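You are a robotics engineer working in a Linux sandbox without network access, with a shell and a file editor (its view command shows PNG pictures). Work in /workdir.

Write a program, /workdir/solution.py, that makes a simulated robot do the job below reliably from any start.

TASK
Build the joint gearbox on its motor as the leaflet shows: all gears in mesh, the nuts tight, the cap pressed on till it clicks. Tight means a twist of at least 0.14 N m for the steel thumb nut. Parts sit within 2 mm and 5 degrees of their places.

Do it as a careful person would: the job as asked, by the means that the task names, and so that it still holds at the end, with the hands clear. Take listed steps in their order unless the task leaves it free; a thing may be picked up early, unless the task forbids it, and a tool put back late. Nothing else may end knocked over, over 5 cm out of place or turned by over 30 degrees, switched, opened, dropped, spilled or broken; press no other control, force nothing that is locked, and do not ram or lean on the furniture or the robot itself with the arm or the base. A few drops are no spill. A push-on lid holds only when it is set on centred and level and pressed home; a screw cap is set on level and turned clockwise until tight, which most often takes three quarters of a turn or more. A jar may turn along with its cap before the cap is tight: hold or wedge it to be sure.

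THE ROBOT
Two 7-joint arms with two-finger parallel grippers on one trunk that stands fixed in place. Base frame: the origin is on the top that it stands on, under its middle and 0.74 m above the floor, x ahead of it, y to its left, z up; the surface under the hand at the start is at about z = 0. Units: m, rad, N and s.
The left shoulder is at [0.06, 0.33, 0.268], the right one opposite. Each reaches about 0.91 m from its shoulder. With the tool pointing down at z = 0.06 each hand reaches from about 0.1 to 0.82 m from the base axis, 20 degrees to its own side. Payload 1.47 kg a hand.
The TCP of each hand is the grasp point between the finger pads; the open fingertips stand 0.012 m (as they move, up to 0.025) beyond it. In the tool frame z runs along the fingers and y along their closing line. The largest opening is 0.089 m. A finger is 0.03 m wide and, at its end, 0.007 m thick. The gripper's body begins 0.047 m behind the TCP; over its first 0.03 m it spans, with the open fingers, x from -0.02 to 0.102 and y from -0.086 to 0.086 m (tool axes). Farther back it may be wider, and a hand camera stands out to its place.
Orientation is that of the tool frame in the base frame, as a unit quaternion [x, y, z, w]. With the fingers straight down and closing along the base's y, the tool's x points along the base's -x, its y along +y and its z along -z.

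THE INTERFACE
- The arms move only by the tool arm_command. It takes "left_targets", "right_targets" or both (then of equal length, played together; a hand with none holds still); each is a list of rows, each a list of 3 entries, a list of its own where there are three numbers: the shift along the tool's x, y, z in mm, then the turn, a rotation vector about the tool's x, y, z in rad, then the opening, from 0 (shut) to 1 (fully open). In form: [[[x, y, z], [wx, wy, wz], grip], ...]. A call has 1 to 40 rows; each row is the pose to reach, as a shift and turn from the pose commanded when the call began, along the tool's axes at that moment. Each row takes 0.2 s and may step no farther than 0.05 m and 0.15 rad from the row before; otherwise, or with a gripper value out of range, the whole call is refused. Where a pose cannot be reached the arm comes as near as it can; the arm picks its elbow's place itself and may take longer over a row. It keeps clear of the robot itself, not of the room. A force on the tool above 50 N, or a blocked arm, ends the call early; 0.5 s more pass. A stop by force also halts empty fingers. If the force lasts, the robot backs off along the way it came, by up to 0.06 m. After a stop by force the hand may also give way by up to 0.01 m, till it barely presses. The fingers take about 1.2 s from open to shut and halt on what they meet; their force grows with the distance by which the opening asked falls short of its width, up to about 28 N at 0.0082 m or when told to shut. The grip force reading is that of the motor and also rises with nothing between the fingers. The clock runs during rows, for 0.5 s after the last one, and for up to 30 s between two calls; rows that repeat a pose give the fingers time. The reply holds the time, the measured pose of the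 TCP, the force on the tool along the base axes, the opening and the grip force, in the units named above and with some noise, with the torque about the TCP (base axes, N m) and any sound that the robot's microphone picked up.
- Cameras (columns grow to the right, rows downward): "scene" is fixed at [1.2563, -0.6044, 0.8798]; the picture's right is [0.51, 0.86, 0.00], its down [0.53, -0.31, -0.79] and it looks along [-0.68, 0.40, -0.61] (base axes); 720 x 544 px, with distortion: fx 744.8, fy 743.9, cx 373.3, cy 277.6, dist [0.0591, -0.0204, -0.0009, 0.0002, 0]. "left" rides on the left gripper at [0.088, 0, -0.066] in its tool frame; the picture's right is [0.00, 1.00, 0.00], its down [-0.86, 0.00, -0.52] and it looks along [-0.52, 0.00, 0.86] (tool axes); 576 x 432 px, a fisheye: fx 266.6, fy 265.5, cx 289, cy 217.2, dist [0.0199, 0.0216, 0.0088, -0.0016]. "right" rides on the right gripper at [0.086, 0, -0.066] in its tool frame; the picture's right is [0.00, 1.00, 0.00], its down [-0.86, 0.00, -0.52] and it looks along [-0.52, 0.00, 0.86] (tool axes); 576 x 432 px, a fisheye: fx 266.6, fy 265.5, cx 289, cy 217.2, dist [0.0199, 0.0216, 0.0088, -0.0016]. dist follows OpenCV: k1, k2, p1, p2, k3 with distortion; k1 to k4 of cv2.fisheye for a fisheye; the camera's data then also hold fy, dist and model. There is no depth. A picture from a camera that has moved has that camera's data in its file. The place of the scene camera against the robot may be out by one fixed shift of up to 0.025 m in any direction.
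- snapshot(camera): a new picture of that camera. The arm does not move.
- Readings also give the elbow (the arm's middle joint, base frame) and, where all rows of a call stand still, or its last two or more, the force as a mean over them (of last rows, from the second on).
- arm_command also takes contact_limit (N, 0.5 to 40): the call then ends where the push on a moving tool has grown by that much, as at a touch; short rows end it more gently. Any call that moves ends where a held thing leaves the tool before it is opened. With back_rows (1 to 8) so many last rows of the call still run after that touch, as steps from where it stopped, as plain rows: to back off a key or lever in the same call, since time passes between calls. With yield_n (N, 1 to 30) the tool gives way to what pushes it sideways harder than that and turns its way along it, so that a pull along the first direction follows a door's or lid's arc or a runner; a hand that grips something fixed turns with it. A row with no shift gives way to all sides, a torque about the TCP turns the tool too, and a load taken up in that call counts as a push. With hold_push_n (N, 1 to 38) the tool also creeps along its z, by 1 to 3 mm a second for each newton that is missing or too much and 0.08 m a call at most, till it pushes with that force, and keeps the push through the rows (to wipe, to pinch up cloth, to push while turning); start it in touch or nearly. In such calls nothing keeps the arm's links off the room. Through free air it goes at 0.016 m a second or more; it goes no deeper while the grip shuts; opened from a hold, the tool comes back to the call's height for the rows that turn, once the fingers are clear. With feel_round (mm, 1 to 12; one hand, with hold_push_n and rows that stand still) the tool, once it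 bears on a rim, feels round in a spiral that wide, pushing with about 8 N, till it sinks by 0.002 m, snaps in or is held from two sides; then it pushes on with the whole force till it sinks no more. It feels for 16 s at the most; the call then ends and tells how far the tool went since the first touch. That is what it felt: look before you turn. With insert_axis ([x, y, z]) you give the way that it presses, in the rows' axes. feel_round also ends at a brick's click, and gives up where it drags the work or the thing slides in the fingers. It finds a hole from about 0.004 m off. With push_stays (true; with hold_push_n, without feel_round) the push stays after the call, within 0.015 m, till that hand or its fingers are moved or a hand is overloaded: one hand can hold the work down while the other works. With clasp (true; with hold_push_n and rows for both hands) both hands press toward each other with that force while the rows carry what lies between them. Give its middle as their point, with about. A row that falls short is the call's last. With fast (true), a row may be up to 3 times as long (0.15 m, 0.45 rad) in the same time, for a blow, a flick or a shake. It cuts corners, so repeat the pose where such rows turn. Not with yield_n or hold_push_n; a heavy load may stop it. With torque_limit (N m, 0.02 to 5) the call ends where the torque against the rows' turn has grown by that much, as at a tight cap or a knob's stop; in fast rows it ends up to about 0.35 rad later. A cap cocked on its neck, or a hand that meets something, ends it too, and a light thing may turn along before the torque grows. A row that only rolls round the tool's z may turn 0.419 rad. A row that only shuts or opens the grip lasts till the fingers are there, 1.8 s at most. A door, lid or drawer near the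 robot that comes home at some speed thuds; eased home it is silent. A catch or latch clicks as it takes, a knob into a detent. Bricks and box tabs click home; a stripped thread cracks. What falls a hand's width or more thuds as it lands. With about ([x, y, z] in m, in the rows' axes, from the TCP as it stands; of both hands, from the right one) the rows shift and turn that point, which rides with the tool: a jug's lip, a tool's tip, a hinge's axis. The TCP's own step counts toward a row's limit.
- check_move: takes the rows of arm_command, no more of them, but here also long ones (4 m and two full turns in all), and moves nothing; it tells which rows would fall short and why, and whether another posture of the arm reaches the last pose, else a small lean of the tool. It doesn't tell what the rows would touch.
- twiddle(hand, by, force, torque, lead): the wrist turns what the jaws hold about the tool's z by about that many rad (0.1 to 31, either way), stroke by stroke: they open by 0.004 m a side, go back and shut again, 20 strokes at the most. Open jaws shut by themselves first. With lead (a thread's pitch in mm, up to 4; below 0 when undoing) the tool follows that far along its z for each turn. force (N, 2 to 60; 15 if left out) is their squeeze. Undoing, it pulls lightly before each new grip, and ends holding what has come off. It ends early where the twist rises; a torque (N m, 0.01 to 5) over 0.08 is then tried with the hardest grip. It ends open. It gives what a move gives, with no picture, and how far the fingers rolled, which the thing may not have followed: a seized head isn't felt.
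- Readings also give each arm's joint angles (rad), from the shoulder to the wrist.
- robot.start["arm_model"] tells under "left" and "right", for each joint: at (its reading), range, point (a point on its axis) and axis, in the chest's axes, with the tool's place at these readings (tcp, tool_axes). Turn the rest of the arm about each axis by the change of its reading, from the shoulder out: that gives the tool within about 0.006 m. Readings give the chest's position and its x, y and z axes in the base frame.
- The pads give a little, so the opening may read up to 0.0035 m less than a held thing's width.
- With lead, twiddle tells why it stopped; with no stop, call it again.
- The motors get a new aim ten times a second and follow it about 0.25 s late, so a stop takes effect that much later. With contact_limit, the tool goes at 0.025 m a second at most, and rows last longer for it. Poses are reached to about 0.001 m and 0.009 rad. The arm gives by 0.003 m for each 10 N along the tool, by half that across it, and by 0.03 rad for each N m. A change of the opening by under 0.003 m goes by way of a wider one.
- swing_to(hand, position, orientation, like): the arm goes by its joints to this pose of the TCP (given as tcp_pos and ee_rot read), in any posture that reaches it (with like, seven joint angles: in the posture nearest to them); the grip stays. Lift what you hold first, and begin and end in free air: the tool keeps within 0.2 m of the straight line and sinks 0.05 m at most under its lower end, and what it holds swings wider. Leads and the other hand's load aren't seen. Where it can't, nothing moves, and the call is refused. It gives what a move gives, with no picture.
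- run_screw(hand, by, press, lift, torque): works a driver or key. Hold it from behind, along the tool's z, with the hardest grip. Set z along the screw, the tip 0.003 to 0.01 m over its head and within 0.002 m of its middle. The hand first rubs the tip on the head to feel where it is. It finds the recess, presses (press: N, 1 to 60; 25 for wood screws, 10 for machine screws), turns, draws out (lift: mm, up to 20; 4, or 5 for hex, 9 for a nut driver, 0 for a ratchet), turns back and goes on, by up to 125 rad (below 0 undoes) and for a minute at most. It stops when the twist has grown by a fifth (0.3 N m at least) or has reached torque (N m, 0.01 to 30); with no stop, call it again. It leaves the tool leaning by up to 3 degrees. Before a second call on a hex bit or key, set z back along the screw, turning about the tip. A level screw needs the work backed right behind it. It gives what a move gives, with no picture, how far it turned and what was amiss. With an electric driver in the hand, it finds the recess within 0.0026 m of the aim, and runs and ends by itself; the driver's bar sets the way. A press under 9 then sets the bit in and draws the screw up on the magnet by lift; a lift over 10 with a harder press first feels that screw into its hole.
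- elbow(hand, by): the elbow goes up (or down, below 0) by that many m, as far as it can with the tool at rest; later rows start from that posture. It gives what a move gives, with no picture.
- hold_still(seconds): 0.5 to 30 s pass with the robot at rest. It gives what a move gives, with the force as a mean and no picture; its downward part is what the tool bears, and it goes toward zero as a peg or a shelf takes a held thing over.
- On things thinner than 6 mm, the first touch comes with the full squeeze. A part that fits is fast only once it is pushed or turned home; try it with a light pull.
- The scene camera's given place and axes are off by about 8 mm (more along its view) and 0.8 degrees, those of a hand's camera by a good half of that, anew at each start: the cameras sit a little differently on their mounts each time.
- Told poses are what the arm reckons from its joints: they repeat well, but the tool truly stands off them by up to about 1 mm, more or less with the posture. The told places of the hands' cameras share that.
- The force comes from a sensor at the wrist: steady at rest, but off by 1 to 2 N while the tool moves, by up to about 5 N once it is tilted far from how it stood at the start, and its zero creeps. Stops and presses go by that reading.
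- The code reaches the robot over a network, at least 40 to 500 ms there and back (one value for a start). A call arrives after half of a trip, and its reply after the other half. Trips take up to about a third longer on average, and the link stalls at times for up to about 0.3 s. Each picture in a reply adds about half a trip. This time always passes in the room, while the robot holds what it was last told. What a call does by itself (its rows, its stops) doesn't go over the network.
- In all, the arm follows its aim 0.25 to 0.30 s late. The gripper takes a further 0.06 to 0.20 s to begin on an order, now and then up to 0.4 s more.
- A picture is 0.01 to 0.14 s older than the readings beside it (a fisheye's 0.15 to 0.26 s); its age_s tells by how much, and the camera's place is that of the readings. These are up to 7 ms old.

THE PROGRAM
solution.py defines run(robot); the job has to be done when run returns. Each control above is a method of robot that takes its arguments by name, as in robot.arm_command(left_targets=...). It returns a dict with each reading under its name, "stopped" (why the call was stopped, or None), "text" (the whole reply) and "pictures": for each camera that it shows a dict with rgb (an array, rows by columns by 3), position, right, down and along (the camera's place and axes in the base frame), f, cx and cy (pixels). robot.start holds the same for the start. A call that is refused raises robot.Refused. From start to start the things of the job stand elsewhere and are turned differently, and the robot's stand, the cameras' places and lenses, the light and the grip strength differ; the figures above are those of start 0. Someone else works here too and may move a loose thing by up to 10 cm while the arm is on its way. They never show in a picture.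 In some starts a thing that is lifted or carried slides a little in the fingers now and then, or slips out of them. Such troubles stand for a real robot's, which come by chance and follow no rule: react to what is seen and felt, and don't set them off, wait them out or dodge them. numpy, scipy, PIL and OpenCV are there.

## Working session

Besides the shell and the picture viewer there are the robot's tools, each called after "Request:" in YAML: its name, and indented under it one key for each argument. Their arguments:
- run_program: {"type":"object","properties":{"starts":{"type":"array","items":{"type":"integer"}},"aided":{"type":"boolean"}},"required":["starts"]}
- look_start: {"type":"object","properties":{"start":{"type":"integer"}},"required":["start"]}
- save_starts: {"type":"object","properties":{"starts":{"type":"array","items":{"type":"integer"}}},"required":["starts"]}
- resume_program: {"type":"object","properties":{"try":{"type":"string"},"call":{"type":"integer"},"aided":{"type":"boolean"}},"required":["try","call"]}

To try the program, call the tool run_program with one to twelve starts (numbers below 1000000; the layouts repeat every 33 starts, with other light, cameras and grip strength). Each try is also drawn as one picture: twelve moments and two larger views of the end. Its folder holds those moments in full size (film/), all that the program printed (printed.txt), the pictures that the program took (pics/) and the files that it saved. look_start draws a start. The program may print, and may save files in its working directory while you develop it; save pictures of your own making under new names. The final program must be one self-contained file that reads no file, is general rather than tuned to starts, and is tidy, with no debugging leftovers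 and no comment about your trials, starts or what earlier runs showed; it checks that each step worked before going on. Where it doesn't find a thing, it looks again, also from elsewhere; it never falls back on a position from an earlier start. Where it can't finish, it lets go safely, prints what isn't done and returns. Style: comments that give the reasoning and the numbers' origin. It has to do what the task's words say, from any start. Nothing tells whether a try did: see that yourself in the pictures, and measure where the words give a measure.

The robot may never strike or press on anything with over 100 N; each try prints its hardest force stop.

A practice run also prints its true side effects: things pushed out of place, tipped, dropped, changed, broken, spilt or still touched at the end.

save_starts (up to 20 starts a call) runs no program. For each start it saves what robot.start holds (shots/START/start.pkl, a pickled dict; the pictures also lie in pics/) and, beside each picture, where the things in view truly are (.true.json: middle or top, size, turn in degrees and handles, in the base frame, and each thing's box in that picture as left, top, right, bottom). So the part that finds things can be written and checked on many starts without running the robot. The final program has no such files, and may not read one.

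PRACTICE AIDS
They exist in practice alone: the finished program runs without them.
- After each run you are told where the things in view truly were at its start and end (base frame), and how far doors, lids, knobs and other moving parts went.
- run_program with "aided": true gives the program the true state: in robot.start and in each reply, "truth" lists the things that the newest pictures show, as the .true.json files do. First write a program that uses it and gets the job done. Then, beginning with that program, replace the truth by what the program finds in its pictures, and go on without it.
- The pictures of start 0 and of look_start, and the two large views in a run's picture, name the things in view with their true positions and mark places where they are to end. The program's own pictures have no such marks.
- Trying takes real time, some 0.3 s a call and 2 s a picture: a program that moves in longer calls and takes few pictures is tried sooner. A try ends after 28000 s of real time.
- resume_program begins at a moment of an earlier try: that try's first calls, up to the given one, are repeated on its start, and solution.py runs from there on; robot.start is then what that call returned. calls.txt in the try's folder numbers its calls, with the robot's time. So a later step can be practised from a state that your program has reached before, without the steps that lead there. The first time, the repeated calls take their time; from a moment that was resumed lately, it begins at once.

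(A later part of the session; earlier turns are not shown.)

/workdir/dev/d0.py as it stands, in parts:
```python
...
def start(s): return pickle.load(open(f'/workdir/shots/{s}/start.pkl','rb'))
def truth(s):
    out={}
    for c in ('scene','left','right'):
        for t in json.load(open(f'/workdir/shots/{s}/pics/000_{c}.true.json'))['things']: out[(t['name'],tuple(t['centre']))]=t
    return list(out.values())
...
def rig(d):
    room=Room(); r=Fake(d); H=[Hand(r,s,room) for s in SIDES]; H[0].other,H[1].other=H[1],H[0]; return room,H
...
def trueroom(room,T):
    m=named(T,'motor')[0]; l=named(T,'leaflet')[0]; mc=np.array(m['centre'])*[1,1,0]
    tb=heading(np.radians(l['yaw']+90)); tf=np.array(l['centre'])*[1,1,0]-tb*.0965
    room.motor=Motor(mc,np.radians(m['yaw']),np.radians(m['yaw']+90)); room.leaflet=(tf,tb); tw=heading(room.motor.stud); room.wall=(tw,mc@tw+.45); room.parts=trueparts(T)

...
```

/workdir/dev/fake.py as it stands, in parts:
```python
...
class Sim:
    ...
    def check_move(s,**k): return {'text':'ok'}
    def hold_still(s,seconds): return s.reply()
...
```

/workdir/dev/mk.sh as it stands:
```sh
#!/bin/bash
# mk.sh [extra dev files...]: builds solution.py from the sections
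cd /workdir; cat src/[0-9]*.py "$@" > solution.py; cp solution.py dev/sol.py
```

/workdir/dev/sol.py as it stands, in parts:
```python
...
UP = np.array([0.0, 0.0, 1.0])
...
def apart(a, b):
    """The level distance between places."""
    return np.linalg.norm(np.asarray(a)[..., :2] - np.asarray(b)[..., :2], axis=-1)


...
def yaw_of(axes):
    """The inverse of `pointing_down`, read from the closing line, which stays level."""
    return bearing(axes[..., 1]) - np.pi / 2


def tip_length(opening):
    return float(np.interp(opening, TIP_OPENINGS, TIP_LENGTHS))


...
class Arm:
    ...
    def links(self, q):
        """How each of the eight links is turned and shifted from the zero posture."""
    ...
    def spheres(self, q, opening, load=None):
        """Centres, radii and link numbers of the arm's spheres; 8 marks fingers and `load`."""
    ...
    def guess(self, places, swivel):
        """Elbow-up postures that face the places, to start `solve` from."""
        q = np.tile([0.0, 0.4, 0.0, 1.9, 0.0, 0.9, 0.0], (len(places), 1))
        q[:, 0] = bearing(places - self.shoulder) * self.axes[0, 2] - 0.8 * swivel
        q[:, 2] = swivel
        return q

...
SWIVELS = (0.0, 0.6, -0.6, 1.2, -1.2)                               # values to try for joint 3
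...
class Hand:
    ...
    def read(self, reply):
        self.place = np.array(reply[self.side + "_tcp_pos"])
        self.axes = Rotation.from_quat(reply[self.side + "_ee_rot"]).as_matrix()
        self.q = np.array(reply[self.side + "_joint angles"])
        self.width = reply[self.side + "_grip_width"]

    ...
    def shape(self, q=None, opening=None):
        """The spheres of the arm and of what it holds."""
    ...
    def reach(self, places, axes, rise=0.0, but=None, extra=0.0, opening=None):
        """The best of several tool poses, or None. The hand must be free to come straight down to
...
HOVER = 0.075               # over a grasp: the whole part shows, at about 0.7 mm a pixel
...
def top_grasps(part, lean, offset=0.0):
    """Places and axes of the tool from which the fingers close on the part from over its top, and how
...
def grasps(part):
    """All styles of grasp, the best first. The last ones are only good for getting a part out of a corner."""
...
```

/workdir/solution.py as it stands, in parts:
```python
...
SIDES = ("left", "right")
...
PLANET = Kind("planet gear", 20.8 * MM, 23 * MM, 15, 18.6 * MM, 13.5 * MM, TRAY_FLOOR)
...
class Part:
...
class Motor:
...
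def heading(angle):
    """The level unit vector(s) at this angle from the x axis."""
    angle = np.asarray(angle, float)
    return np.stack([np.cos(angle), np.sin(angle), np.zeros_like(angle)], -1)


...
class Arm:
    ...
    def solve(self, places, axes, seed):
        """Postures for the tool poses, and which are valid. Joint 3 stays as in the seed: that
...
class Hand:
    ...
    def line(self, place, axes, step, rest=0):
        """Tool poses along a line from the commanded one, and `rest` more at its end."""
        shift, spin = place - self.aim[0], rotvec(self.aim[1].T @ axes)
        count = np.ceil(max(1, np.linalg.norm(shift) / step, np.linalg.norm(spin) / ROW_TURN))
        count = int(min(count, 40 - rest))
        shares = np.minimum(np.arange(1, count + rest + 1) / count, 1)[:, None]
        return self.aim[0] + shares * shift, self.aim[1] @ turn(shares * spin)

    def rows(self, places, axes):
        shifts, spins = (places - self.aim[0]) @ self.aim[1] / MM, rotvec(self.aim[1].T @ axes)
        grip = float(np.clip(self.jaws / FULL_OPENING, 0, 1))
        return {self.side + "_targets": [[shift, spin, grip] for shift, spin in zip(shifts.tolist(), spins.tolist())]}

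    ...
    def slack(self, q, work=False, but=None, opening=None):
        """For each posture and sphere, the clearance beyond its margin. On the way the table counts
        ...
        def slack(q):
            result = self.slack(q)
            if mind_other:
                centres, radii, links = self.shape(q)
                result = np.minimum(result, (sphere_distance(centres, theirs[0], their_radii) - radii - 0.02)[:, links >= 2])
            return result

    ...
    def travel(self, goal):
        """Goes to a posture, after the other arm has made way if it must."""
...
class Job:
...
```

View /workdir/pics/a.png

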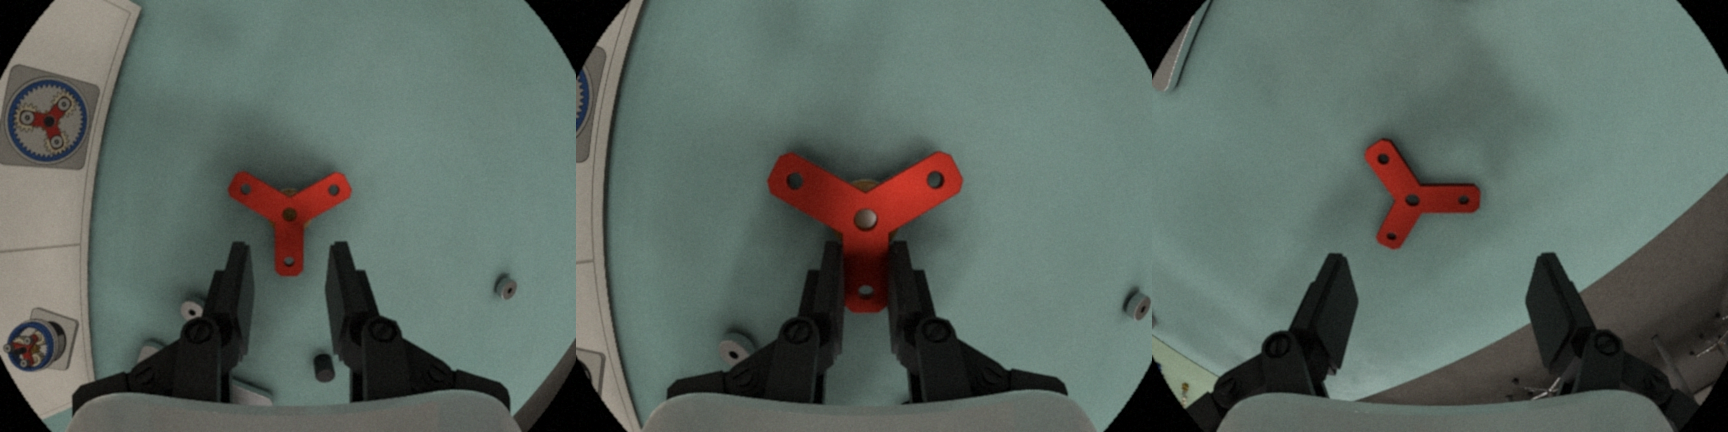

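```bash
cd /workdir/dev; python - <<'E'
import pickle,numpy as np,glob
for f in sorted(glob.glob('/workdir/runs/02[39]*/log.pkl')):
    D=pickle.load(open(f,'rb')); L=D['log']; txt=open(f[:-7]+'notes.txt').read().splitlines()
    for l in txt:
        if 'TROUBLE' in l and ('not as wide' in l or 'met something' in l or 'middle of the' in l):
            t=float(l.split()[0][1:]); name=[n for n in('ring','planet','sun','carrier','nut','cap') if ' '+n in l][0]
            b=[e for e in L if e['last']['t']<t][-1]; tcp=np.array(b['last'][b['cam']+'_tcp_pos'])
            B=[x for x in b['truth'] if name in x['name']]; b0=min(B,key=lambda x:np.linalg.norm(np.array(x['centre'])-tcp))
            known=[np.array(x['centre']) for e in L if e['last']['t']<t for x in e['truth'] if name in x['name']]; new=None
            for e in L:
                if e['last']['t']>t and new is None:
                    for x in e['truth']:
                        if name in x['name'] and min(np.linalg.norm(np.array(x['centre'])-k) for k in known)>.003: new=x
            print(f[14:26],t,name,new and np.round(np.array(new['centre'])-b0['centre'],3),new and round(np.linalg.norm(np.array(new['centre'])-b0['centre']),3),new and new['yaw']-b0['yaw'])
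    first={}
    for e in L:
        for x in e['truth']:
            if any(n in x['name'] for n in('block','leaflet','book')):
                first.setdefault(x['name'],x); d=np.linalg.norm(np.array(x['centre'])-first[x['name']]['centre'])
                if d>.004 and not first[x['name']].get('told'): first[x['name']]['told']=1; print('   ',f[14:26],x['name'],'moved',round(d,3),e['last']['t'],e['who'][-3:])
E
grep -l block ../shots/13/pics/*.true.json; python -c "
import json
for s in (0,13):
  for c in ('scene','left','right'):
    for t in json.load(open(f'/workdir/shots/{s}/pics/000_{c}.true.json'))['things']:
        if 'block' in t['name']: print(t)"
```

```text
023_start10/ 331.0 planet [0.055 0.024 0.   ] 0.06 1.0
023_start2/l 205.0 planet [-0.08  -0.032  0.   ] 0.086 -2.0
023_start24/ 1313.0 nut None None None
023_start29/ 110.0 ring [ 0.052 -0.067 -0.001] 0.085 -1.0
023_start6/l 99.0 ring [ 0.053 -0.016  0.   ] 0.055 2.0
    029_start46/ round wooden block moved 0.109 592.9 ['approach', 'measure_below', 'look']
029_start53/ 913.0 nut [0.073 0.047 0.   ] 0.087 -67.0
029_start55/ 313.0 planet [-0.05  -0.056  0.   ] 0.075 -8.0
029_start58/ 1118.0 cap [-0.075 -0.008  0.   ] 0.075 1.0
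029_start59/ 437.0 planet [-0.055  0.071  0.   ] 0.09 0.0
    029_start59/ gearbox leaflet moved 0.01 897.4 ['circle_round', 'look_from', 'look']
{'name': 'round wooden block', 'centre': [0.595, 0.146, 0.007], 'size': [0.032, 0.032, 0.014], 'yaw': -97.0, 'tilt': 0, 'foot_top_z': [0.0, 0.014], 'box': [550, 332, 570, 346]}
{'name': 'round wooden block', 'centre': [0.595, 0.146, 0.007], 'size': [0.032, 0.032, 0.014], 'yaw': -97.0, 'tilt': 0, 'foot_top_z': [0.0, 0.014], 'box': [295, 245, 313, 259]}
{'name': 'round wooden block', 'centre': [0.595, 0.146, 0.007], 'size': [0.032, 0.032, 0.014], 'yaw': -97.0, 'tilt': 0, 'foot_top_z': [0.0, 0.014], 'box': [476, 243, 492, 254]}
```

```bash
cd /workdir/dev; cat > g9.py <<'E'
from d0 import *
sol.note=lambda *a:None
for st,xy in ((23,(.161,.365)),(26,(.159,.332)),(3,(.152,.423)),(17,(.181,.292))):
    d=start(st); room,H=rig(d); trueroom(room,truth(st)); room.doubt=.003
    p=min(room.parts,key=lambda p:apart(p.place,xy)); print(st,p.kind.name,p.place)
    for style,(places,axes,w) in enumerate(grasps(p)[:6]):
        for h in H:
            ok=[]
            for i in range(len(places)):
                r=h.reach(places[i:i+1],axes[i:i+1],HOVER,p,opening=w+.014)
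                if r: ok.append('%d:%.1f(sw%.1f)'%(round(np.degrees(yaw_of(axes[i]))),r.cost,r.posture[2]))
            print('  ',style,h.side,*ok)
E
OMP_NUM_THREADS=1 python g9.py
```

```text
23 planet gear [0.161 0.365 0.   ]
   0 left
   0 right
   1 left
   1 right
   2 left 63:1.5(sw-0.6) 78:1.5(sw-0.6) -42:1.7(sw0.6) -27:1.8(sw0.6) -12:3.0(sw1.2) 3:1.7(sw-1.2) 18:1.7(sw-1.2) 33:1.7(sw-1.2) 48:1.7(sw-1.2)
   2 right
   3 left
   3 right
   4 left
   4 right
   5 left
   5 right
26 planet gear [0.159 0.332 0.   ]
   0 left
   0 right
   1 left
   1 right
   2 left 31:1.9(sw-0.6) 46:1.8(sw-0.6) 61:1.7(sw-0.6) -59:1.6(sw0.6) -44:1.6(sw0.6) -29:1.5(sw0.6) -14:3.1(sw-1.2) 1:3.0(sw-1.2) 16:2.9(sw-1.2)
   2 right
   3 left
   3 right
   4 left
   4 right
   5 left
   5 right
3 planet gear [0.152 0.423 0.   ]
   0 left
   0 right
   1 left
   1 right
   2 left -250:1.0(sw0.0) -235:0.9(sw0.0) -25:0.7(sw0.0) -10:1.1(sw0.6) 5:1.2(sw0.6) 20:2.1(sw1.2) 65:2.0(sw-1.2) 80:2.0(sw-1.2) -265:1.3(sw-0.6)
   2 right
   3 left
   3 right
   4 left
   4 right
   5 left
   5 right
17 thumb nut [0.181 0.292 0.   ]
   0 left
   0 right
   1 left
   1 right
   2 left 18:2.5(sw-1.2) 33:1.7(sw-0.6) 48:1.5(sw-0.6) 63:0.8(sw0.0) -87:1.3(sw0.0) -72:1.4(sw0.6) -57:1.8(sw1.2)
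   2 right
   3 left
   3 right
   4 left
   4 right
   5 left
   5 right
```

```bash
cd /workdir/dev; python - <<'E'
from d0 import *
for run in ('029_start46','029_start37','029_start55','028_start13'):
  D=pickle.load(open(f'/workdir/runs/{run}/log.pkl','rb'))
  for i,e in enumerate(D['log']):
    if e['who'][-2]=='close_on':
        b=[t for t in e['truth'] if 'block' in t['name']]; c=e['cam']; p=np.array(e['last'][c+'_tcp_pos']); R=Rotation.from_quat(e['last'][c+'_ee_rot']).as_matrix()
        if b and apart(b[0]['centre'],p)<.06:
            B=np.array(b[0]['centre']); w=e['last'][c+'_grip_width']
            print(run,i,'w',w,'tool z',R[:,2],'block top centre in tool',(B+[0,0,.007]-p)@R*1000)
            for x in (-.015,0,.015):
                q=p+R@[x,0,tip_length(w)]; print('    tip x',x,'radial',apart(q,B)*1000,'z',q[2]*1000)
E
```

```text
029_start46 69 w 0.02 tool z [ 0.302  0.151 -0.941] block top centre in tool [20.959 -1.674 33.877]
    tip x -0.015 radial 36.75496912450105 z 9.85059276432496
    tip x 0 radial 22.661389760431625 z 14.921202217484518
    tip x 0.015 radial 8.644492810594514 z 19.99181167064408
029_start37 49 w 0.02 tool z [ 0.21  -0.273 -0.939] block top centre in tool [19.615  0.592 33.506]
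    tip x -0.015 radial 35.303492991958024 z 9.713598745844047
    tip x 0 radial 21.224533267392168 z 14.880003279347065
    tip x 0.015 radial 7.15831934160858 z 20.046407812850084
029_start55 51 w 0.0199 tool z [ 0.143  0.314 -0.938] block top centre in tool [20.901  0.439 34.228]
    tip x -0.015 radial 36.7526877848931 z 9.909044864544656
    tip x 0 radial 22.67784316863508 z 15.091892608999471
    tip x 0.015 radial 8.607279515862524 z 20.274740353454288
028_start13 66 w 0.02 tool z [ 0.306  0.153 -0.94 ] block top centre in tool [21.45   0.855 32.714]
    tip x -0.015 radial 36.771690740073765 z 8.42662789535261
    tip x 0 radial 22.683202616783166 z 13.558890110522093
    tip x 0.015 radial 8.61498062295776 z 18.691152325691572
```

```bash
cd /workdir; cat > /tmp/e1.py <<'E'
import numpy as np
def run(robot):
    for c in ("scene","right"):
        o=robot.snapshot(camera=c)
        print(c,o["t"],np.round(o["right_tcp_pos"],3),[(t["name"],t["centre"],t["yaw"],t["tilt"]) for t in o["truth"] if "block" in t["name"] or "carrier" in t["name"]])
E
cp /tmp/e1.py solution.py
```

```text
(no output)
```

Request:
resume_program:
  try: "029_start46"
  call: 335
  aided: true

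```text
start 46: the program crashed; ended at 571 s after 1 calls; force stops 0; side effects: carrier is still touched; picture: runs/030_start46/film.png
truly, at the start (base frame, m): ring gear middle [0.501, -0.169, 0.009], turned 129.0 degrees; planet gear middle [0.332, -0.019, 0.012], turned -127.0 degrees; planet gear middle [0.171, 0.196, 0.012], turned -27.0 degrees; planet gear middle [0.272, -0.244, 0.012], turned -98.0 degrees; sun gear middle [0.322, -0.109, 0.012], turned -91.0 degrees; carrier plate middle [0.772, 0.043, 0.017], turned -3.0 degrees; steel thumb nut middle [0.803, -0.19, 0.007], turned -9.0 degrees; steel thumb nut middle [0.651, -0.162, 0.007], turned 113.0 degrees; steel thumb nut middle [0.662, 0.068, 0.007], turned -129.0 degrees; shaft cap middle [0.66, -0.057, 0.011], turned -162.0 degrees; joint motor middle [0.53, 0.03, 0.047], turned 0.0 degrees; gearbox leaflet middle [0.644, 0.277, 0.133], turned 11.0 degrees
truly, at the end (base frame, m): ring gear middle [0.53, 0.03, 0.061], turned -28.0 degrees; planet gear middle [0.501, 0.013, 0.064], turned -96.0 degrees; planet gear middle [0.53, 0.064, 0.064], turned 46.0 degrees; planet gear middle [0.559, 0.013, 0.064], turned -1.0 degrees; sun gear middle [0.53, 0.03, 0.064], turned -127.0 degrees; carrier plate middle [0.763, 0.036, 0.028], turned -18.0 degrees; steel thumb nut middle [0.803, -0.19, 0.007], turned -9.0 degrees; steel thumb nut middle [0.651, -0.162, 0.007], turned 113.0 degrees; steel thumb nut middle [0.662, 0.068, 0.007], turned -129.0 degrees; shaft cap middle [0.66, -0.057, 0.011], turned -162.0 degrees; round wooden block middle [0.771, 0.031, 0.007], turned -100.0 degrees; joint motor middle [0.53, 0.03, 0.047], turned 0.0 degrees; gearbox leaflet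 middle [0.644, 0.277, 0.133], turned 11.0 degrees
Traceback (most recent call last):
  File "solution.py", line 5, in run
    print(c,o["t"],np.round(o["right_tcp_pos"],3),[(t["name"],t["centre"],t["yaw"],t["tilt"]) for t in o["truth"] if "block" in t["name"] or "carrier" in t["name"]])
            ~^^^^^
KeyError: 't'
```

```bash
cd /workdir; ls runs/030_start46/ runs/030_start46/film runs/030_start46/pics; grep -A3 "put down carrier" runs/02[2-9]*/notes.txt | grep -E "put down|measured|examined" | cut -c1-170
```

```text
runs/030_start46/:
calls.txt
film
film.png
pics
printed.txt
solution.py

runs/030_start46/film:
00_0s.png
01_28s.png
02_57s.png
03_82s.png
04_113s.png
05_144s.png
06_196s.png
07_247s.png
08_313s.png
09_388s.png
10_508s.png
11_571s.png

runs/030_start46/pics:
382_scene.json
382_scene.png
runs/025_start9/notes.txt:t895 put down carrier plate [320.4 -29.5   7.5] lean -0.35 slope 0.21 low 4.30 high 2.22
runs/025_start9/notes.txt-t904 measured left carrier plate [321.  -29.4   3. ] -121.11 0.00 0.67
runs/026_start0/notes.txt:t1261 put down carrier plate [219.9 -90.6   2.8] lean -0.00 slope 0.15 low -0.36 high 1.56
runs/026_start0/notes.txt-t1283 examined 4 carrier plate [218.9 -90.4   2.3] slope 0.11 az -10.74 low -0.81 0.56
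runs/026_start0/notes.txt-t1290 measured left carrier plate [219.5 -90.5   3. ] 0.11 0.00 0.70
runs/026_start10/notes.txt:t1706 put down carrier plate [548.9 270.8   2.3] lean 0.00 slope 0.07 low -0.72 high 1.30
runs/026_start10/notes.txt-t1733 examined 4 carrier plate [548.6 270.7   2.1] slope 0.04 az 103.22 low -0.94 0.50
runs/026_start10/notes.txt-t1740 measured left carrier plate [547.8 270.7   3. ] -57.91 0.00 0.59
runs/026_start5/notes.txt:t494 put down carrier plate [438.9 430.    3.2] lean -0.00 slope 0.31 low -0.04 high 1.99
runs/026_start5/notes.txt-t517 examined 4 carrier plate [438.7 429.4   2.7] slope 0.24 az 159.08 low -0.51 0.60
runs/026_start5/notes.txt-t523 measured left carrier plate [438.6 429.5   3. ] -14.16 0.00 0.72
runs/028_start13/notes.txt:t536 put down carrier plate [ 499.1 -180.6    8.5] lean -0.35 slope 0.14 low 5.35 high 1.83
runs/028_start13/notes.txt-t544 measured right carrier plate [ 498.5 -178.9    3. ] -149.72 0.00 0.57
runs/028_start4/notes.txt:t676 put down carrier plate [320.1 -29.7   6.6] lean -0.35 slope 0.11 low 3.55 high 1.42
runs/028_start4/notes.txt-t686 measured left carrier plate [319.3 -28.6   3. ] -119.92 0.00 0.62
runs/029_start37/notes.txt:t394 put down carrier plate [320.4 -30.    7. ] lean -0.35 slope 0.36 low 3.70
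runs/029_start37/notes.txt-t403 measured left carrier plate [320.6 -29.9   3. ] -121.73 0.00 0.65
runs/029_start46/notes.txt:t583 put down carrier plate [ 528.  -240.3    8.7] lean -0.34 slope 0.08 low 5.61
runs/029_start46/notes.txt-t593 measured right carrier plate [ 522.1 -235.9    3. ] 73.95 0.00 0.69
runs/029_start55/notes.txt:t492 put down carrier plate [ 498.6 -269.7    6.8] lean -0.35 slope 0.43 low 3.43
runs/029_start55/notes.txt-t503 measured right carrier plate [ 497.9 -270.3    3. ] 74.40 0.00 0.69
```

View /workdir/runs/030_start46/film.png

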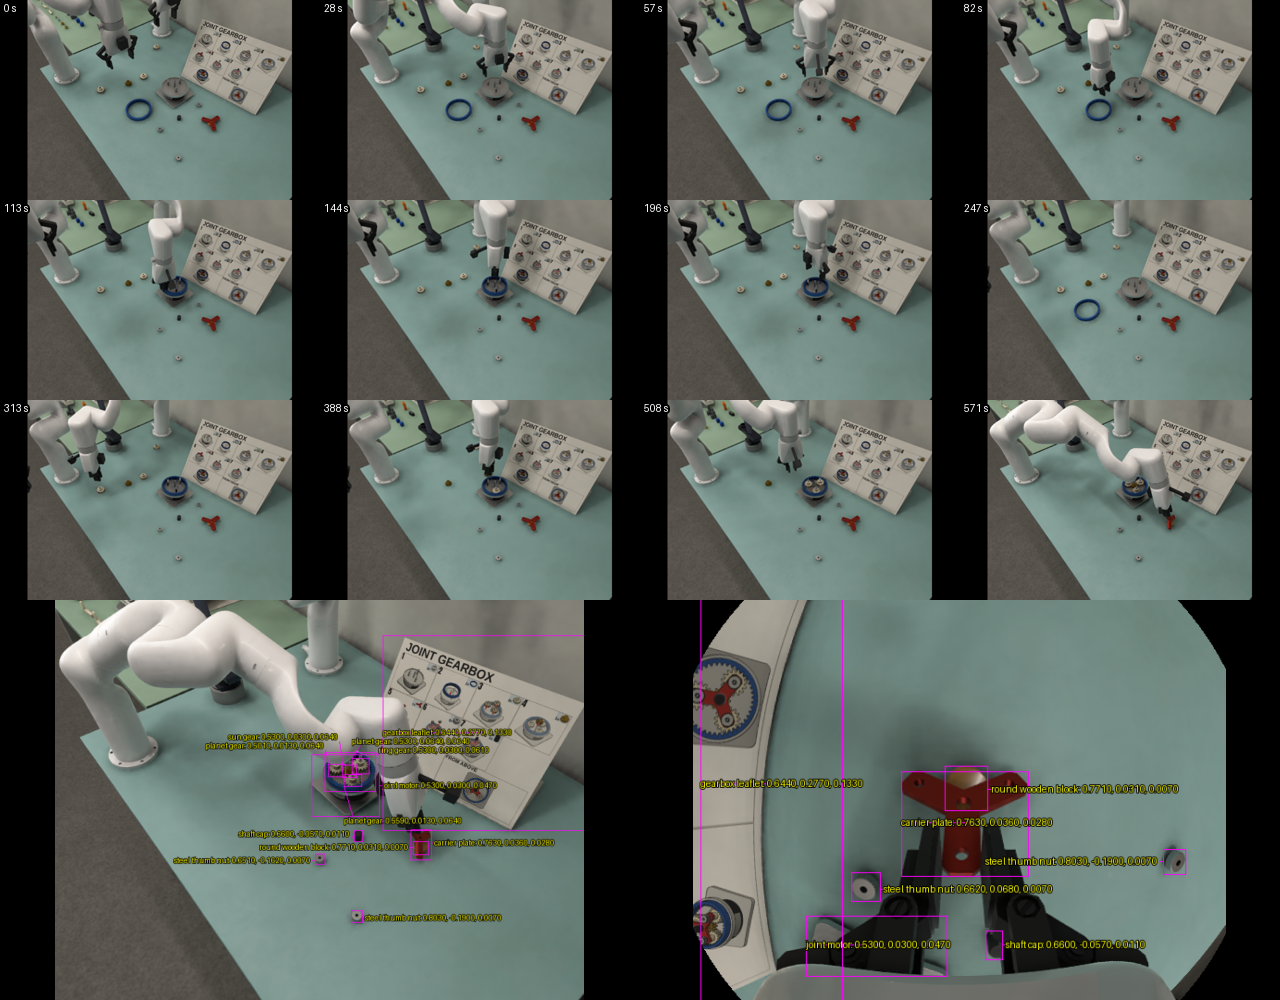

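```bash
cd /workdir; cat > /tmp/e2.py <<'E'

def run(robot):
    np.set_printoptions(precision=2, suppress=True, linewidth=200)
    global note
    note = lambda *a: None
    st = robot.start
    for s in SIDES:
        if s not in st["pictures"]: st["pictures"][s] = robot.snapshot(camera=s)["pictures"][s]
    o = robot.hold_still(seconds=0.5)
    for k, v in o.items():
        if k != "pictures": st.setdefault(k, v)
    job = Job(robot); room = job.room
    mc = np.array([.33, .12, 0]); tb = heading(np.radians(-92 + 90))
    room.motor = Motor(mc, np.radians(-90), 0.); room.leaflet = (np.array([.594, .205, 0]) - tb * .0965, tb); room.wall = (heading(0.), .33 + .45); room.doubt = .003
    p = Part(PLANET, np.array([.1618, .365, 0]), np.radians(-8)); room.parts = [p]
    L = job.hands[0]
    print("q", L.q, L.place)
    places, axes, w = grasps(p)[2]
    for i in range(24):
        r = L.reach(places[i:i+1], axes[i:i+1], HOVER, p, opening=w + .014)
        if not r: continue
        try:
            L.travel(r.posture)
        except Trouble as e:
            print(i, "travel", r.posture, e); continue
        t = robot.check_move(**L.rows(*L.line(r.place, r.axes, 0.025)))["text"]
        low = L.arm.solve(r.place[None], r.axes[None], r.posture[None])[0][0]
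        print(i, round(np.degrees(yaw_of(r.axes))), r.posture, L.q, low, "slack", L.slack(low, True, p, w + .014).min(), t)
E
cat src/[0-9]*.py /tmp/e2.py > solution.py
```

```text
(no output)
```

Request:
resume_program:
  try: "029_start56"
  call: 142
  aided: true

```text
start 56: the program ran to its end; ended at 303 s after 26 calls; force stops 0; side effects: none; picture: runs/031_start56/film.png
truly, at the start (base frame, m): ring gear middle [0.392, 0.445, 0.009], turned -166.0 degrees; planet gear middle [0.161, 0.365, 0.012], turned 63.0 degrees; planet gear middle [0.44, 0.004, 0.012], turned -53.0 degrees; planet gear middle [0.367, 0.306, 0.012], turned -78.0 degrees; sun gear middle [0.443, 0.181, 0.012], turned 98.0 degrees; carrier plate middle [0.289, -0.069, 0.017], turned -91.0 degrees; steel thumb nut middle [0.218, -0.241, 0.007], turned -56.0 degrees; steel thumb nut middle [0.319, 0.011, 0.007], turned -6.0 degrees; steel thumb nut middle [0.479, -0.166, 0.007], turned 44.0 degrees; shaft cap middle [0.087, 0.039, 0.011], turned -160.0 degrees; gearbox leaflet middle [0.594, 0.205, 0.133], turned -92.0 degrees; joint motor middle [0.33, 0.12, 0.047], turned -90.0 degrees; round wooden block middle [0.282, -0.069, 0.007], turned 167.0 degrees
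truly, at the end (base frame, m): ring gear middle [0.33, 0.12, 0.061], turned -103.0 degrees; planet gear middle [0.161, 0.365, 0.012], turned 63.0 degrees; planet gear middle [0.313, 0.09, 0.064], turned -73.0 degrees; planet gear middle [0.364, 0.12, 0.064], turned -48.0 degrees; sun gear middle [0.443, 0.181, 0.012], turned 98.0 degrees; carrier plate middle [0.289, -0.069, 0.017], turned -91.0 degrees; steel thumb nut middle [0.218, -0.241, 0.007], turned -56.0 degrees; steel thumb nut middle [0.319, 0.011, 0.007], turned -6.0 degrees; steel thumb nut middle [0.479, -0.166, 0.007], turned 44.0 degrees; shaft cap middle [0.087, 0.039, 0.011], turned -160.0 degrees; joint motor middle [0.33, 0.12, 0.047], turned -90.0 degrees; gearbox leaflet middle [0.594, 0.205, 0.133], turned -92.0 degrees
q [-0.16 -0.7   0.61  2.96  0.02  1.41  2.56] [0.17 0.35 0.12]
0 travel [-1.17 -1.02  1.2   2.81  0.48  1.6   2.27] the robot refused a move: it found no way there; nothing moved
1 7 [ 0.96 -1.01 -1.2   2.77 -0.59  1.73 -2.49] [ 0.95 -0.98 -1.19  2.77 -0.58  1.72 -2.51] [ 0.89 -0.33 -1.2   2.87 -0.37  1.17 -2.91] slack 0.017633192646611853 every row is in reach
2 22 [ 0.79 -0.99 -1.2   2.78 -0.54  1.67 -2.42] [ 0.79 -0.99 -1.2   2.77 -0.54  1.67 -2.42] [ 0.74 -0.33 -1.2   2.87 -0.29  1.14 -2.86] slack 0.017321591619710378 every row is in reach
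3 37 [ 0.62 -1.   -1.2   2.79 -0.5   1.63 -2.33] [ 0.61 -1.   -1.2   2.8  -0.5   1.62 -2.34] [ 0.58 -0.35 -1.2   2.88 -0.24  1.12 -2.79] slack 0.018047014823338467 every row is in reach
4 52 [ 0.43 -1.05 -1.2   2.83 -0.48  1.59 -2.23] [ 0.43 -1.03 -1.2   2.83 -0.47  1.59 -2.24] [ 0.4  -0.4  -1.2   2.91 -0.22  1.1  -2.7 ] slack 0.01850649560661529 left hand would fall short: row 1, 2, 3 (row 1: the arm would meet the robot's body; short by 0.009 m and 0.0 rad; no clear posture reaches the last pose from here; it does with the tool turned by [0.227, 0.0, -0.122] rad about the base axes)
5 67 [-0.29 -0.61 -0.6   2.9  -0.03  1.41 -2.64] [-0.27 -0.62 -0.62  2.9  -0.04  1.41 -2.63] [-0.27 -0.25 -0.6   2.96  0.11  1.06 -2.86] slack 0.016667768639443158 left hand would fall short: row 1, 2, 3, 4 (row 1: the arm would meet the robot's body; short by 0.006 m and 0.0 rad; no clear posture reaches the last pose from here)
6 82 [-0.47 -0.7  -0.6   2.96 -0.    1.4  -2.54] [-0.45 -0.71 -0.62  2.96 -0.02  1.4  -2.53] [-0.44 -0.32 -0.6   3.02  0.14  1.03 -2.78] slack 0.016769782461698114 left hand would fall short: row 1, 2, 3, 4 (row 1: the arm would meet the robot's body; short by 0.008 m and 0.0 rad; no clear posture reaches the last pose from here)
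22 -38 [-0.27 -0.66  0.6   2.93  0.01  1.4   2.58] [-0.28 -0.66  0.61  2.93  0.01  1.4   2.58] [-0.29 -0.29  0.6   2.99 -0.13  1.04  2.81] slack 0.01648972430916929 left hand would fall short: row 1, 2, 3, 4 (row 1: the arm would meet the robot's body; short by 0.007 m and 0.0 rad; no clear posture reaches the last pose from here)
23 -23 [-0.45 -0.58  0.6   2.88  0.04  1.41  2.68] [-0.45 -0.58  0.6   2.88  0.04  1.41  2.68] [-0.46 -0.23  0.6   2.94 -0.09  1.07  2.89] slack 0.017184673999397777 left hand would fall short: row 1, 2, 3, 4 (row 1: the arm would meet the robot's body; short by 0.006 m and 0.0 rad; no clear posture reaches the last pose from here)
```

```bash
cd /workdir; dev/mk.sh; cd dev; cat > g10.py <<'E'
from d0 import *
sol.note=lambda *a:None
for st,xy in ((23,(.161,.365)),(26,(.159,.332))):
    d=start(st); room,H=rig(d); trueroom(room,truth(st)); room.doubt=.003
    p=min(room.parts,key=lambda p:apart(p.place,xy)); print(st,p.kind.name,p.place); room.parts=[p]
    h=H[1]; print(h.arm.limits.T)
    for lean in (0,-.35,-.7,.35,.6):
        places,axes,w=top_grasps(p,lean)
        for sw in SWIVELS:
            up,g1=h.arm.solve(places+UP*HOVER,axes,h.arm.guess(places,np.full(len(places),sw)))
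            lo,g2=h.arm.solve(places,axes,up)
            s1=h.slack(up,True,None,w+.014); s2=h.slack(lo,True,p,w+.014); links=h.shape()[2]; links=links[links>=2]
            print(' lean',lean,'sw',sw,'ik',g1.sum(),(g1&g2).sum(),*['%d:%.0f(L%d)'%(np.degrees(yaw_of(axes[i])),min(s1[i].min(),s2[i].min())*1000,links[np.minimum(s1[i],s2[i]).argmin()]) for i in np.flatnonzero(g1&g2)][::2])
E
OMP_NUM_THREADS=1 python g10.py
```

```text
23 planet gear [0.161 0.365 0.   ]
[[-3.054 -2.025 -3.054 -0.052 -3.054 -1.658 -3.054]
 [ 3.054  2.059  3.054  3.159  3.054  3.107  3.054]]
 lean 0 sw 0.0 ik 22 22 63:-87(L6) -237:-92(L6) -207:-93(L6) -177:-94(L6) -147:-93(L6) -117:-90(L6) -87:-87(L6) -57:-85(L6) -27:-83(L6) 3:-83(L6) 32:-84(L6)
 lean 0 sw 0.6 ik 23 23 63:-78(L6) -252:-82(L6) -222:-85(L6) -192:-86(L6) -162:-85(L6) -132:-83(L6) -102:-80(L6) -72:-78(L6) -42:-75(L6) -12:-74(L6) 17:-75(L6) 47:-77(L6)
 lean 0 sw -0.6 ik 22 22 -267:-105(L6) -237:-108(L6) -207:-109(L6) -177:-108(L6) -147:-107(L6) -117:-104(L6) -87:-102(L6) -57:-100(L6) -27:-99(L6) 3:-99(L6) 32:-100(L6)
 lean 0 sw 1.2 ik 22 22 63:-74(L6) -237:-79(L6) -207:-80(L6) -177:-80(L6) -147:-80(L6) -117:-78(L6) -87:-76(L6) -57:-72(L6) -27:-70(L6) 3:-70(L6) 32:-71(L6)
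 lean 0 sw -1.2 ik 23 23 78:-113(L6) -252:-116(L6) -222:-118(L6) -192:-119(L6) -162:-119(L6) -132:-117(L6) -102:-114(L6) -72:-112(L6) -42:-110(L6) -12:-109(L6) 17:-109(L6) 47:-111(L6)
 lean -0.35 sw 0.0 ik 13 13 -192:-158(L6) -162:-158(L6) -132:-129(L6) -102:-87(L6) -72:-59(L6) -42:-42(L7) -12:-67(L7)
 lean -0.35 sw 0.6 ik 13 13 -192:-154(L6) -162:-158(L6) -132:-129(L6) -102:-87(L6) -72:-59(L6) -42:-42(L7) -12:-67(L7)
 lean -0.35 sw -0.6 ik 13 13 -192:-162(L6) -162:-158(L6) -132:-129(L6) -102:-86(L6) -72:-62(L6) -42:-48(L6) -12:-67(L7)
 lean -0.35 sw 1.2 ik 12 12 -177:-153(L6) -147:-149(L6) -117:-107(L6) -87:-72(L6) -57:-47(L6) -27:-55(L7)
 lean -0.35 sw -1.2 ik 13 13 -192:-163(L6) -162:-158(L6) -132:-129(L6) -102:-92(L6) -72:-70(L6) -42:-54(L6) -12:-67(L7)
 lean -0.7 sw 0.0 ik 12 12 -177:-156(L5) -147:-140(L6) -117:-91(L6) -87:-43(L6) -57:-39(L7) -27:-45(L7)
 lean -0.7 sw 0.6 ik 12 12 -177:-166(L5) -147:-140(L6) -117:-91(L6) -87:-43(L6) -57:-39(L7) -27:-45(L7)
 lean -0.7 sw -0.6 ik 12 12 -177:-137(L5) -147:-140(L6) -117:-92(L6) -87:-43(L6) -57:-39(L7) -27:-45(L7)
 lean -0.7 sw 1.2 ik 12 12 -177:-166(L5) -147:-140(L6) -117:-91(L6) -87:-43(L6) -57:-39(L7) -27:-45(L7)
 lean -0.7 sw -1.2 ik 12 12 -177:-137(L6) -147:-140(L6) -117:-91(L6) -87:-62(L4) -57:-39(L7) -27:-45(L7)
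 lean 0.35 sw 0.0 ik 12 12 63:-107(L6) -252:-59(L6) -222:-41(L7) -192:-43(L7) 3:-161(L6) 32:-149(L6)
 lean 0.35 sw 0.6 ik 12 12 63:-107(L6) -252:-59(L6) -222:-41(L7) -192:-43(L7) 3:-156(L6) 32:-149(L6)
 lean 0.35 sw -0.6 ik 12 12 77:-87(L6) -252:-62(L6) -222:-48(L6) -192:-43(L7) 3:-169(L6) 32:-149(L6)
 lean 0.35 sw 1.2 ik 11 11 63:-107(L6) -267:-72(L6) -222:-41(L7) -192:-43(L7) 17:-158(L6) 47:-129(L6)
 lean 0.35 sw -1.2 ik 11 11 77:-92(L6) -252:-70(L6) -222:-54(L6) -192:-43(L7) 3:-177(L6) 32:-149(L6)
 lean 0.6 sw 0.0 ik 12 12 63:-100(L6) -267:-54(L6) -237:-28(L7) -207:-19(L7) 3:-145(L5) 32:-148(L6)
 lean 0.6 sw 0.6 ik 12 12 63:-99(L6) -267:-54(L6) -237:-28(L7) -207:-19(L7) 3:-148(L5) 32:-148(L6)
 lean 0.6 sw -0.6 ik 11 11 78:-76(L6) -252:-36(L7) -222:-23(L7) -192:-17(L7) 17:-164(L6) 47:-124(L6)
 lean 0.6 sw 1.2 ik 11 11 63:-99(L6) -267:-54(L6) -222:-23(L7) -192:-17(L7) 17:-164(L6) 47:-124(L6)
 lean 0.6 sw -1.2 ik 11 11 63:-99(L6) -267:-55(L4) -237:-28(L7) -207:-19(L7) 3:-144(L6) 32:-148(L6)
26 planet gear [0.159 0.332 0.   ]
[[-3.054 -2.025 -3.054 -0.052 -3.054 -1.658 -3.054]
 [ 3.054  2.059  3.054  3.159  3.054  3.107  3.054]]
 lean 0 sw 0.0 ik 22 22 31:-80(L6) 61:-83(L6) -239:-88(L6) -209:-89(L6) -179:-89(L6) -149:-87(L6) -119:-85(L6) -89:-82(L6) -59:-79(L6) -28:-78(L6) 0:-78(L6)
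 lean 0 sw 0.6 ik 22 22 31:-77(L6) 61:-79(L6) -239:-85(L6) -209:-87(L6) -179:-88(L6) -149:-87(L6) -119:-85(L6) -89:-82(L6) -59:-79(L6) -28:-77(L6) 0:-76(L6)
 lean 0 sw -0.6 ik 22 22 31:-90(L6) -269:-96(L6) -239:-98(L6) -209:-99(L6) -179:-99(L6) -149:-97(L6) -119:-94(L6) -89:-92(L6) -59:-89(L6) -28:-88(L6) 0:-88(L6)
 lean 0 sw 1.2 ik 23 23 31:-77(L6) 61:-79(L6) -269:-82(L6) -224:-86(L6) -194:-88(L6) -164:-88(L6) -134:-86(L6) -104:-83(L6) -74:-80(L6) -44:-78(L6) -14:-76(L6) 15:-76(L6)
 lean 0 sw -1.2 ik 22 22 31:-103(L6) -269:-107(L6) -239:-109(L6) -209:-109(L6) -179:-107(L6) -149:-105(L6) -119:-103(L6) -89:-101(L6) -59:-99(L6) -28:-99(L6) 0:-101(L6)
 lean -0.35 sw 0.0 ik 16 16 -209:-156(L6) -179:-166(L6) -149:-132(L6) -119:-92(L6) -89:-65(L6) -59:-49(L7) -28:-73(L7) 0:-83(L7)
 lean -0.35 sw 0.6 ik 16 16 -209:-151(L6) -179:-166(L6) -149:-132(L6) -119:-92(L6) -89:-65(L6) -59:-49(L7) -28:-73(L7) 0:-83(L7)
 lean -0.35 sw -0.6 ik 16 16 -209:-163(L6) -179:-166(L6) -149:-132(L6) -119:-92(L6) -89:-65(L6) -59:-49(L7) -28:-73(L7) 0:-83(L7)
 lean -0.35 sw 1.2 ik 16 16 -209:-148(L6) -179:-166(L6) -149:-132(L6) -119:-92(L6) -89:-65(L6) -59:-49(L7) -28:-73(L7) 0:-83(L7)
 lean -0.35 sw -1.2 ik 16 16 -209:-168(L6) -179:-166(L6) -149:-132(L6) -119:-92(L6) -89:-65(L6) -59:-49(L7) -28:-73(L7) 0:-83(L7)
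 lean -0.7 sw 0.0 ik 13 13 -194:-164(L5) -164:-138(L6) -134:-92(L6) -104:-46(L6) -74:-46(L7) -44:-52(L7) -14:-56(L7)
 lean -0.7 sw 0.6 ik 14 14 -194:-173(L5) -164:-138(L6) -134:-92(L6) -104:-46(L6) -74:-46(L7) -44:-52(L7) -14:-56(L7)
 lean -0.7 sw -0.6 ik 13 13 -194:-147(L5) -164:-138(L6) -134:-92(L6) -104:-46(L6) -74:-46(L7) -44:-52(L7) -14:-56(L7)
 lean -0.7 sw 1.2 ik 13 13 -194:-174(L5) -164:-138(L6) -134:-92(L6) -104:-46(L6) -74:-46(L7) -44:-52(L7) -14:-56(L7)
 lean -0.7 sw -1.2 ik 13 13 -194:-137(L6) -164:-138(L6) -134:-92(L6) -104:-73(L4) -74:-46(L7) -44:-52(L7) -14:-56(L7)
 lean 0.35 sw 0.0 ik 15 15 31:-132(L6) 61:-92(L6) -253:-53(L6) -224:-50(L7) -194:-51(L7) -164:-51(L7) -14:-157(L6) 15:-153(L6)
 lean 0.35 sw 0.6 ik 15 14 31:-132(L6) 61:-92(L6) -239:-49(L7) -209:-50(L7) -179:-51(L7) -28:-151(L6) 0:-166(L6)
 lean 0.35 sw -0.6 ik 15 15 31:-132(L6) 76:-78(L6) -253:-53(L6) -224:-50(L7) -194:-51(L7) -164:-51(L7) -14:-163(L6) 15:-153(L6)
 lean 0.35 sw 1.2 ik 15 14 31:-132(L6) 61:-92(L6) -269:-65(L6) -209:-50(L7) -179:-51(L7) -28:-148(L6) 0:-166(L6)
 lean 0.35 sw -1.2 ik 14 14 31:-132(L6) -269:-65(L6) -239:-49(L7) -209:-50(L7) -179:-51(L7) -28:-168(L6) 0:-166(L6)
 lean 0.6 sw 0.0 ik 14 14 31:-125(L6) 61:-79(L6) -269:-42(L7) -239:-29(L7) -209:-24(L7) -179:-22(L7) 0:-162(L6)
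 lean 0.6 sw 0.6 ik 14 14 31:-125(L6) 61:-79(L6) -269:-42(L7) -239:-29(L7) -209:-24(L7) -179:-22(L7) 0:-162(L6)
 lean 0.6 sw -0.6 ik 14 13 31:-125(L6) 76:-57(L6) -253:-35(L7) -224:-26(L7) -194:-22(L7) -14:-147(L6) 15:-148(L6)
 lean 0.6 sw 1.2 ik 13 13 31:-125(L6) 61:-79(L6) -269:-42(L7) -224:-26(L7) -194:-22(L7) -14:-153(L5) 15:-148(L6)
 lean 0.6 sw -1.2 ik 13 13 31:-125(L6) 76:-72(L4) -253:-35(L7) -224:-26(L7) -194:-22(L7) -14:-147(L6) 15:-148(L6)
```

```bash
cd /workdir/dev; cat > g11.py <<'E'
from d0 import *
d=start(23); room,H=rig(d); h=H[0]
D=[('ok',[0.96,-1.01,-1.2,2.77,-0.59,1.73,-2.49],[0.89,-0.33,-1.2,2.87,-0.37,1.17,-2.91]),
('ok',[0.79,-0.99,-1.2,2.78,-0.54,1.67,-2.42],[0.74,-0.33,-1.2,2.87,-0.29,1.14,-2.86]),
('ok',[0.62,-1.,-1.2,2.79,-0.5,1.63,-2.33],[0.58,-0.35,-1.2,2.88,-0.24,1.12,-2.79]),
('9mm 123',[0.43,-1.05,-1.2,2.83,-0.48,1.59,-2.23],[0.4,-0.4,-1.2,2.91,-0.22,1.1,-2.7]),
('6mm',[-0.29,-0.61,-0.6,2.9,-0.03,1.41,-2.64],[-0.27,-0.25,-0.6,2.96,0.11,1.06,-2.86]),
('8mm',[-0.47,-0.7,-0.6,2.96,0,1.4,-2.54],[-0.44,-0.32,-0.6,3.02,0.14,1.03,-2.78]),
('7mm',[-0.27,-0.66,0.6,2.93,0.01,1.4,2.58],[-0.29,-0.29,0.6,2.99,-0.13,1.04,2.81]),
('6mm',[-0.45,-0.58,0.6,2.88,0.04,1.41,2.68],[-0.46,-0.23,0.6,2.94,-0.09,1.07,2.89]),
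('refused',[-1.17,-1.02,1.2,2.81,0.48,1.6,2.27],[-1.17,-1.02,1.2,2.81,0.48,1.6,2.27])]
pairs=[(a,b) for a in (5,6,7,8) for b in (0,1,2,3) if a-b>2]
print(' '*12,pairs)
for tag,a,b in D:
    for f in (0,.25,.5,1):
        q=np.array(a)*(1-f)+np.array(b)*f
        c,r,l=h.arm.spheres(q,.0326); c=c[0]; G=np.linalg.norm(c[:,None]-c,axis=-1)-r-r[:,None]
        print('%-8s %.2f'%(tag,f),' '.join('%7.0f'%(1000*G[l==i][:,l==j].min()) for i,j in pairs))
E
python g11.py
```

```text
             [(5, 0), (5, 1), (5, 2), (6, 0), (6, 1), (6, 2), (6, 3), (7, 0), (7, 1), (7, 2), (7, 3), (8, 0), (8, 1), (8, 2), (8, 3)]
ok       0.00     214     143     104     142     122     198     229      40      18     103     192      40      80     173     260
ok       0.25     209     138     100     138     126     195     227      33      21     106     208      38      89     179     284
ok       0.50     202     132      96     134     129     191     224      26      23     112     226      39     101     189     308
ok       1.00     175     119      89     128     116     184     219      22      36     131     263      23     125     213     354
ok       0.00     212     141     102     142     122     197     228      38      17      99     203      42      82     175     263
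ok       0.25     205     136      99     139     127     194     226      33      22     103     218      39      91     183     286
ok       0.50     197     130      96     136     129     191     224      28      25     109     234      39     102     194     309
ok       1.00     171     118      89     131     117     184     219      23      37     130     267      28     131     219     353
ok       0.00     207     139     101     142     122     196     227      41      20      97     214      39      78     173     263
ok       0.25     201     133      98     138     126     192     225      37      26     101     227      37      87     181     285
ok       0.50     191     127      94     135     127     189     223      32      29     108     241      38      98     193     308
ok       1.00     165     114      88     129     114     183     218      25      39     128     271      26     124     221     351
9mm 123  0.00     195     130      95     133     114     190     223      41      22      90     224      34      71     165     261
9mm 123  0.25     190     124      92     131     119     187     221      38      28      95     236      34      77     172     283
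9mm 123  0.50     179     119      89     128     116     184     219      33      30     102     248      36      87     182     305
9mm 123  1.00     154     107      83     122     105     179     215      26      39     123     274      21     114     210     347
6mm      0.00     177     105      85     125     109     159     217      44      28      58     228      32      58     138     289
6mm      0.25     165     100      82     122     109     164     215      39      31      66     240      33      69     149     305
6mm      0.50     153      95      80     118     104     160     214      34      33      76     252      36      80     161     321
6mm      1.00     129      85      76     111      96     152     211      28      41      97     275      18     103     187     349
8mm      0.00     159      89      76     111      95     143     211      38      32      47     232      30      43     120     282
8mm      0.25     147      84      73     108      91     147     209      42      34      57     244      32      55     133     300
8mm      0.50     135      78      71     105      87     143     208      38      36      68     256      33      68     146     316
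8mm      1.00     111      67      67      97      78     134     205      31      44      90     279      18      93     174     346
7mm      0.00     181     107      58     119     108      79     214      47      30      72     232      33      51      80     286
7mm      0.25     172     104      55     116     109      75     212      42      34      81     243      36      62      97     303
7mm      0.50     162     101      53     113     106      71     211      38      37      90     255      38      74     113     319
7mm      1.00     142      96      47     105      97      62     207      31      44     108     278      20      98     143     348
6mm      0.00     191     118      67     131     120      93     219      44      28      59     227      34      65      82     293
6mm      0.25     182     116      64     127     120      89     217      39      30      68     239      35      75      99     308
6mm      0.50     172     113      62     123     120      85     216      34      32      78     251      37      85     115     323
6mm      1.00     152     108      56     116     112      76     212      27      40      97     274      18     107     144     351
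refused  0.00     183     121      44     138     128      68     227      42      27      11     221      36      75      64     263
refused  0.25     183     121      44     138     128      68     227      42      27      11     221      36      75      64     263
refused  0.50     183     121      44     138     128      68     227      42      27      11     221      36      75      64     263
refused  1.00     183     121      44     138     128      68     227      42      27      11     221      36      75      64     263
```

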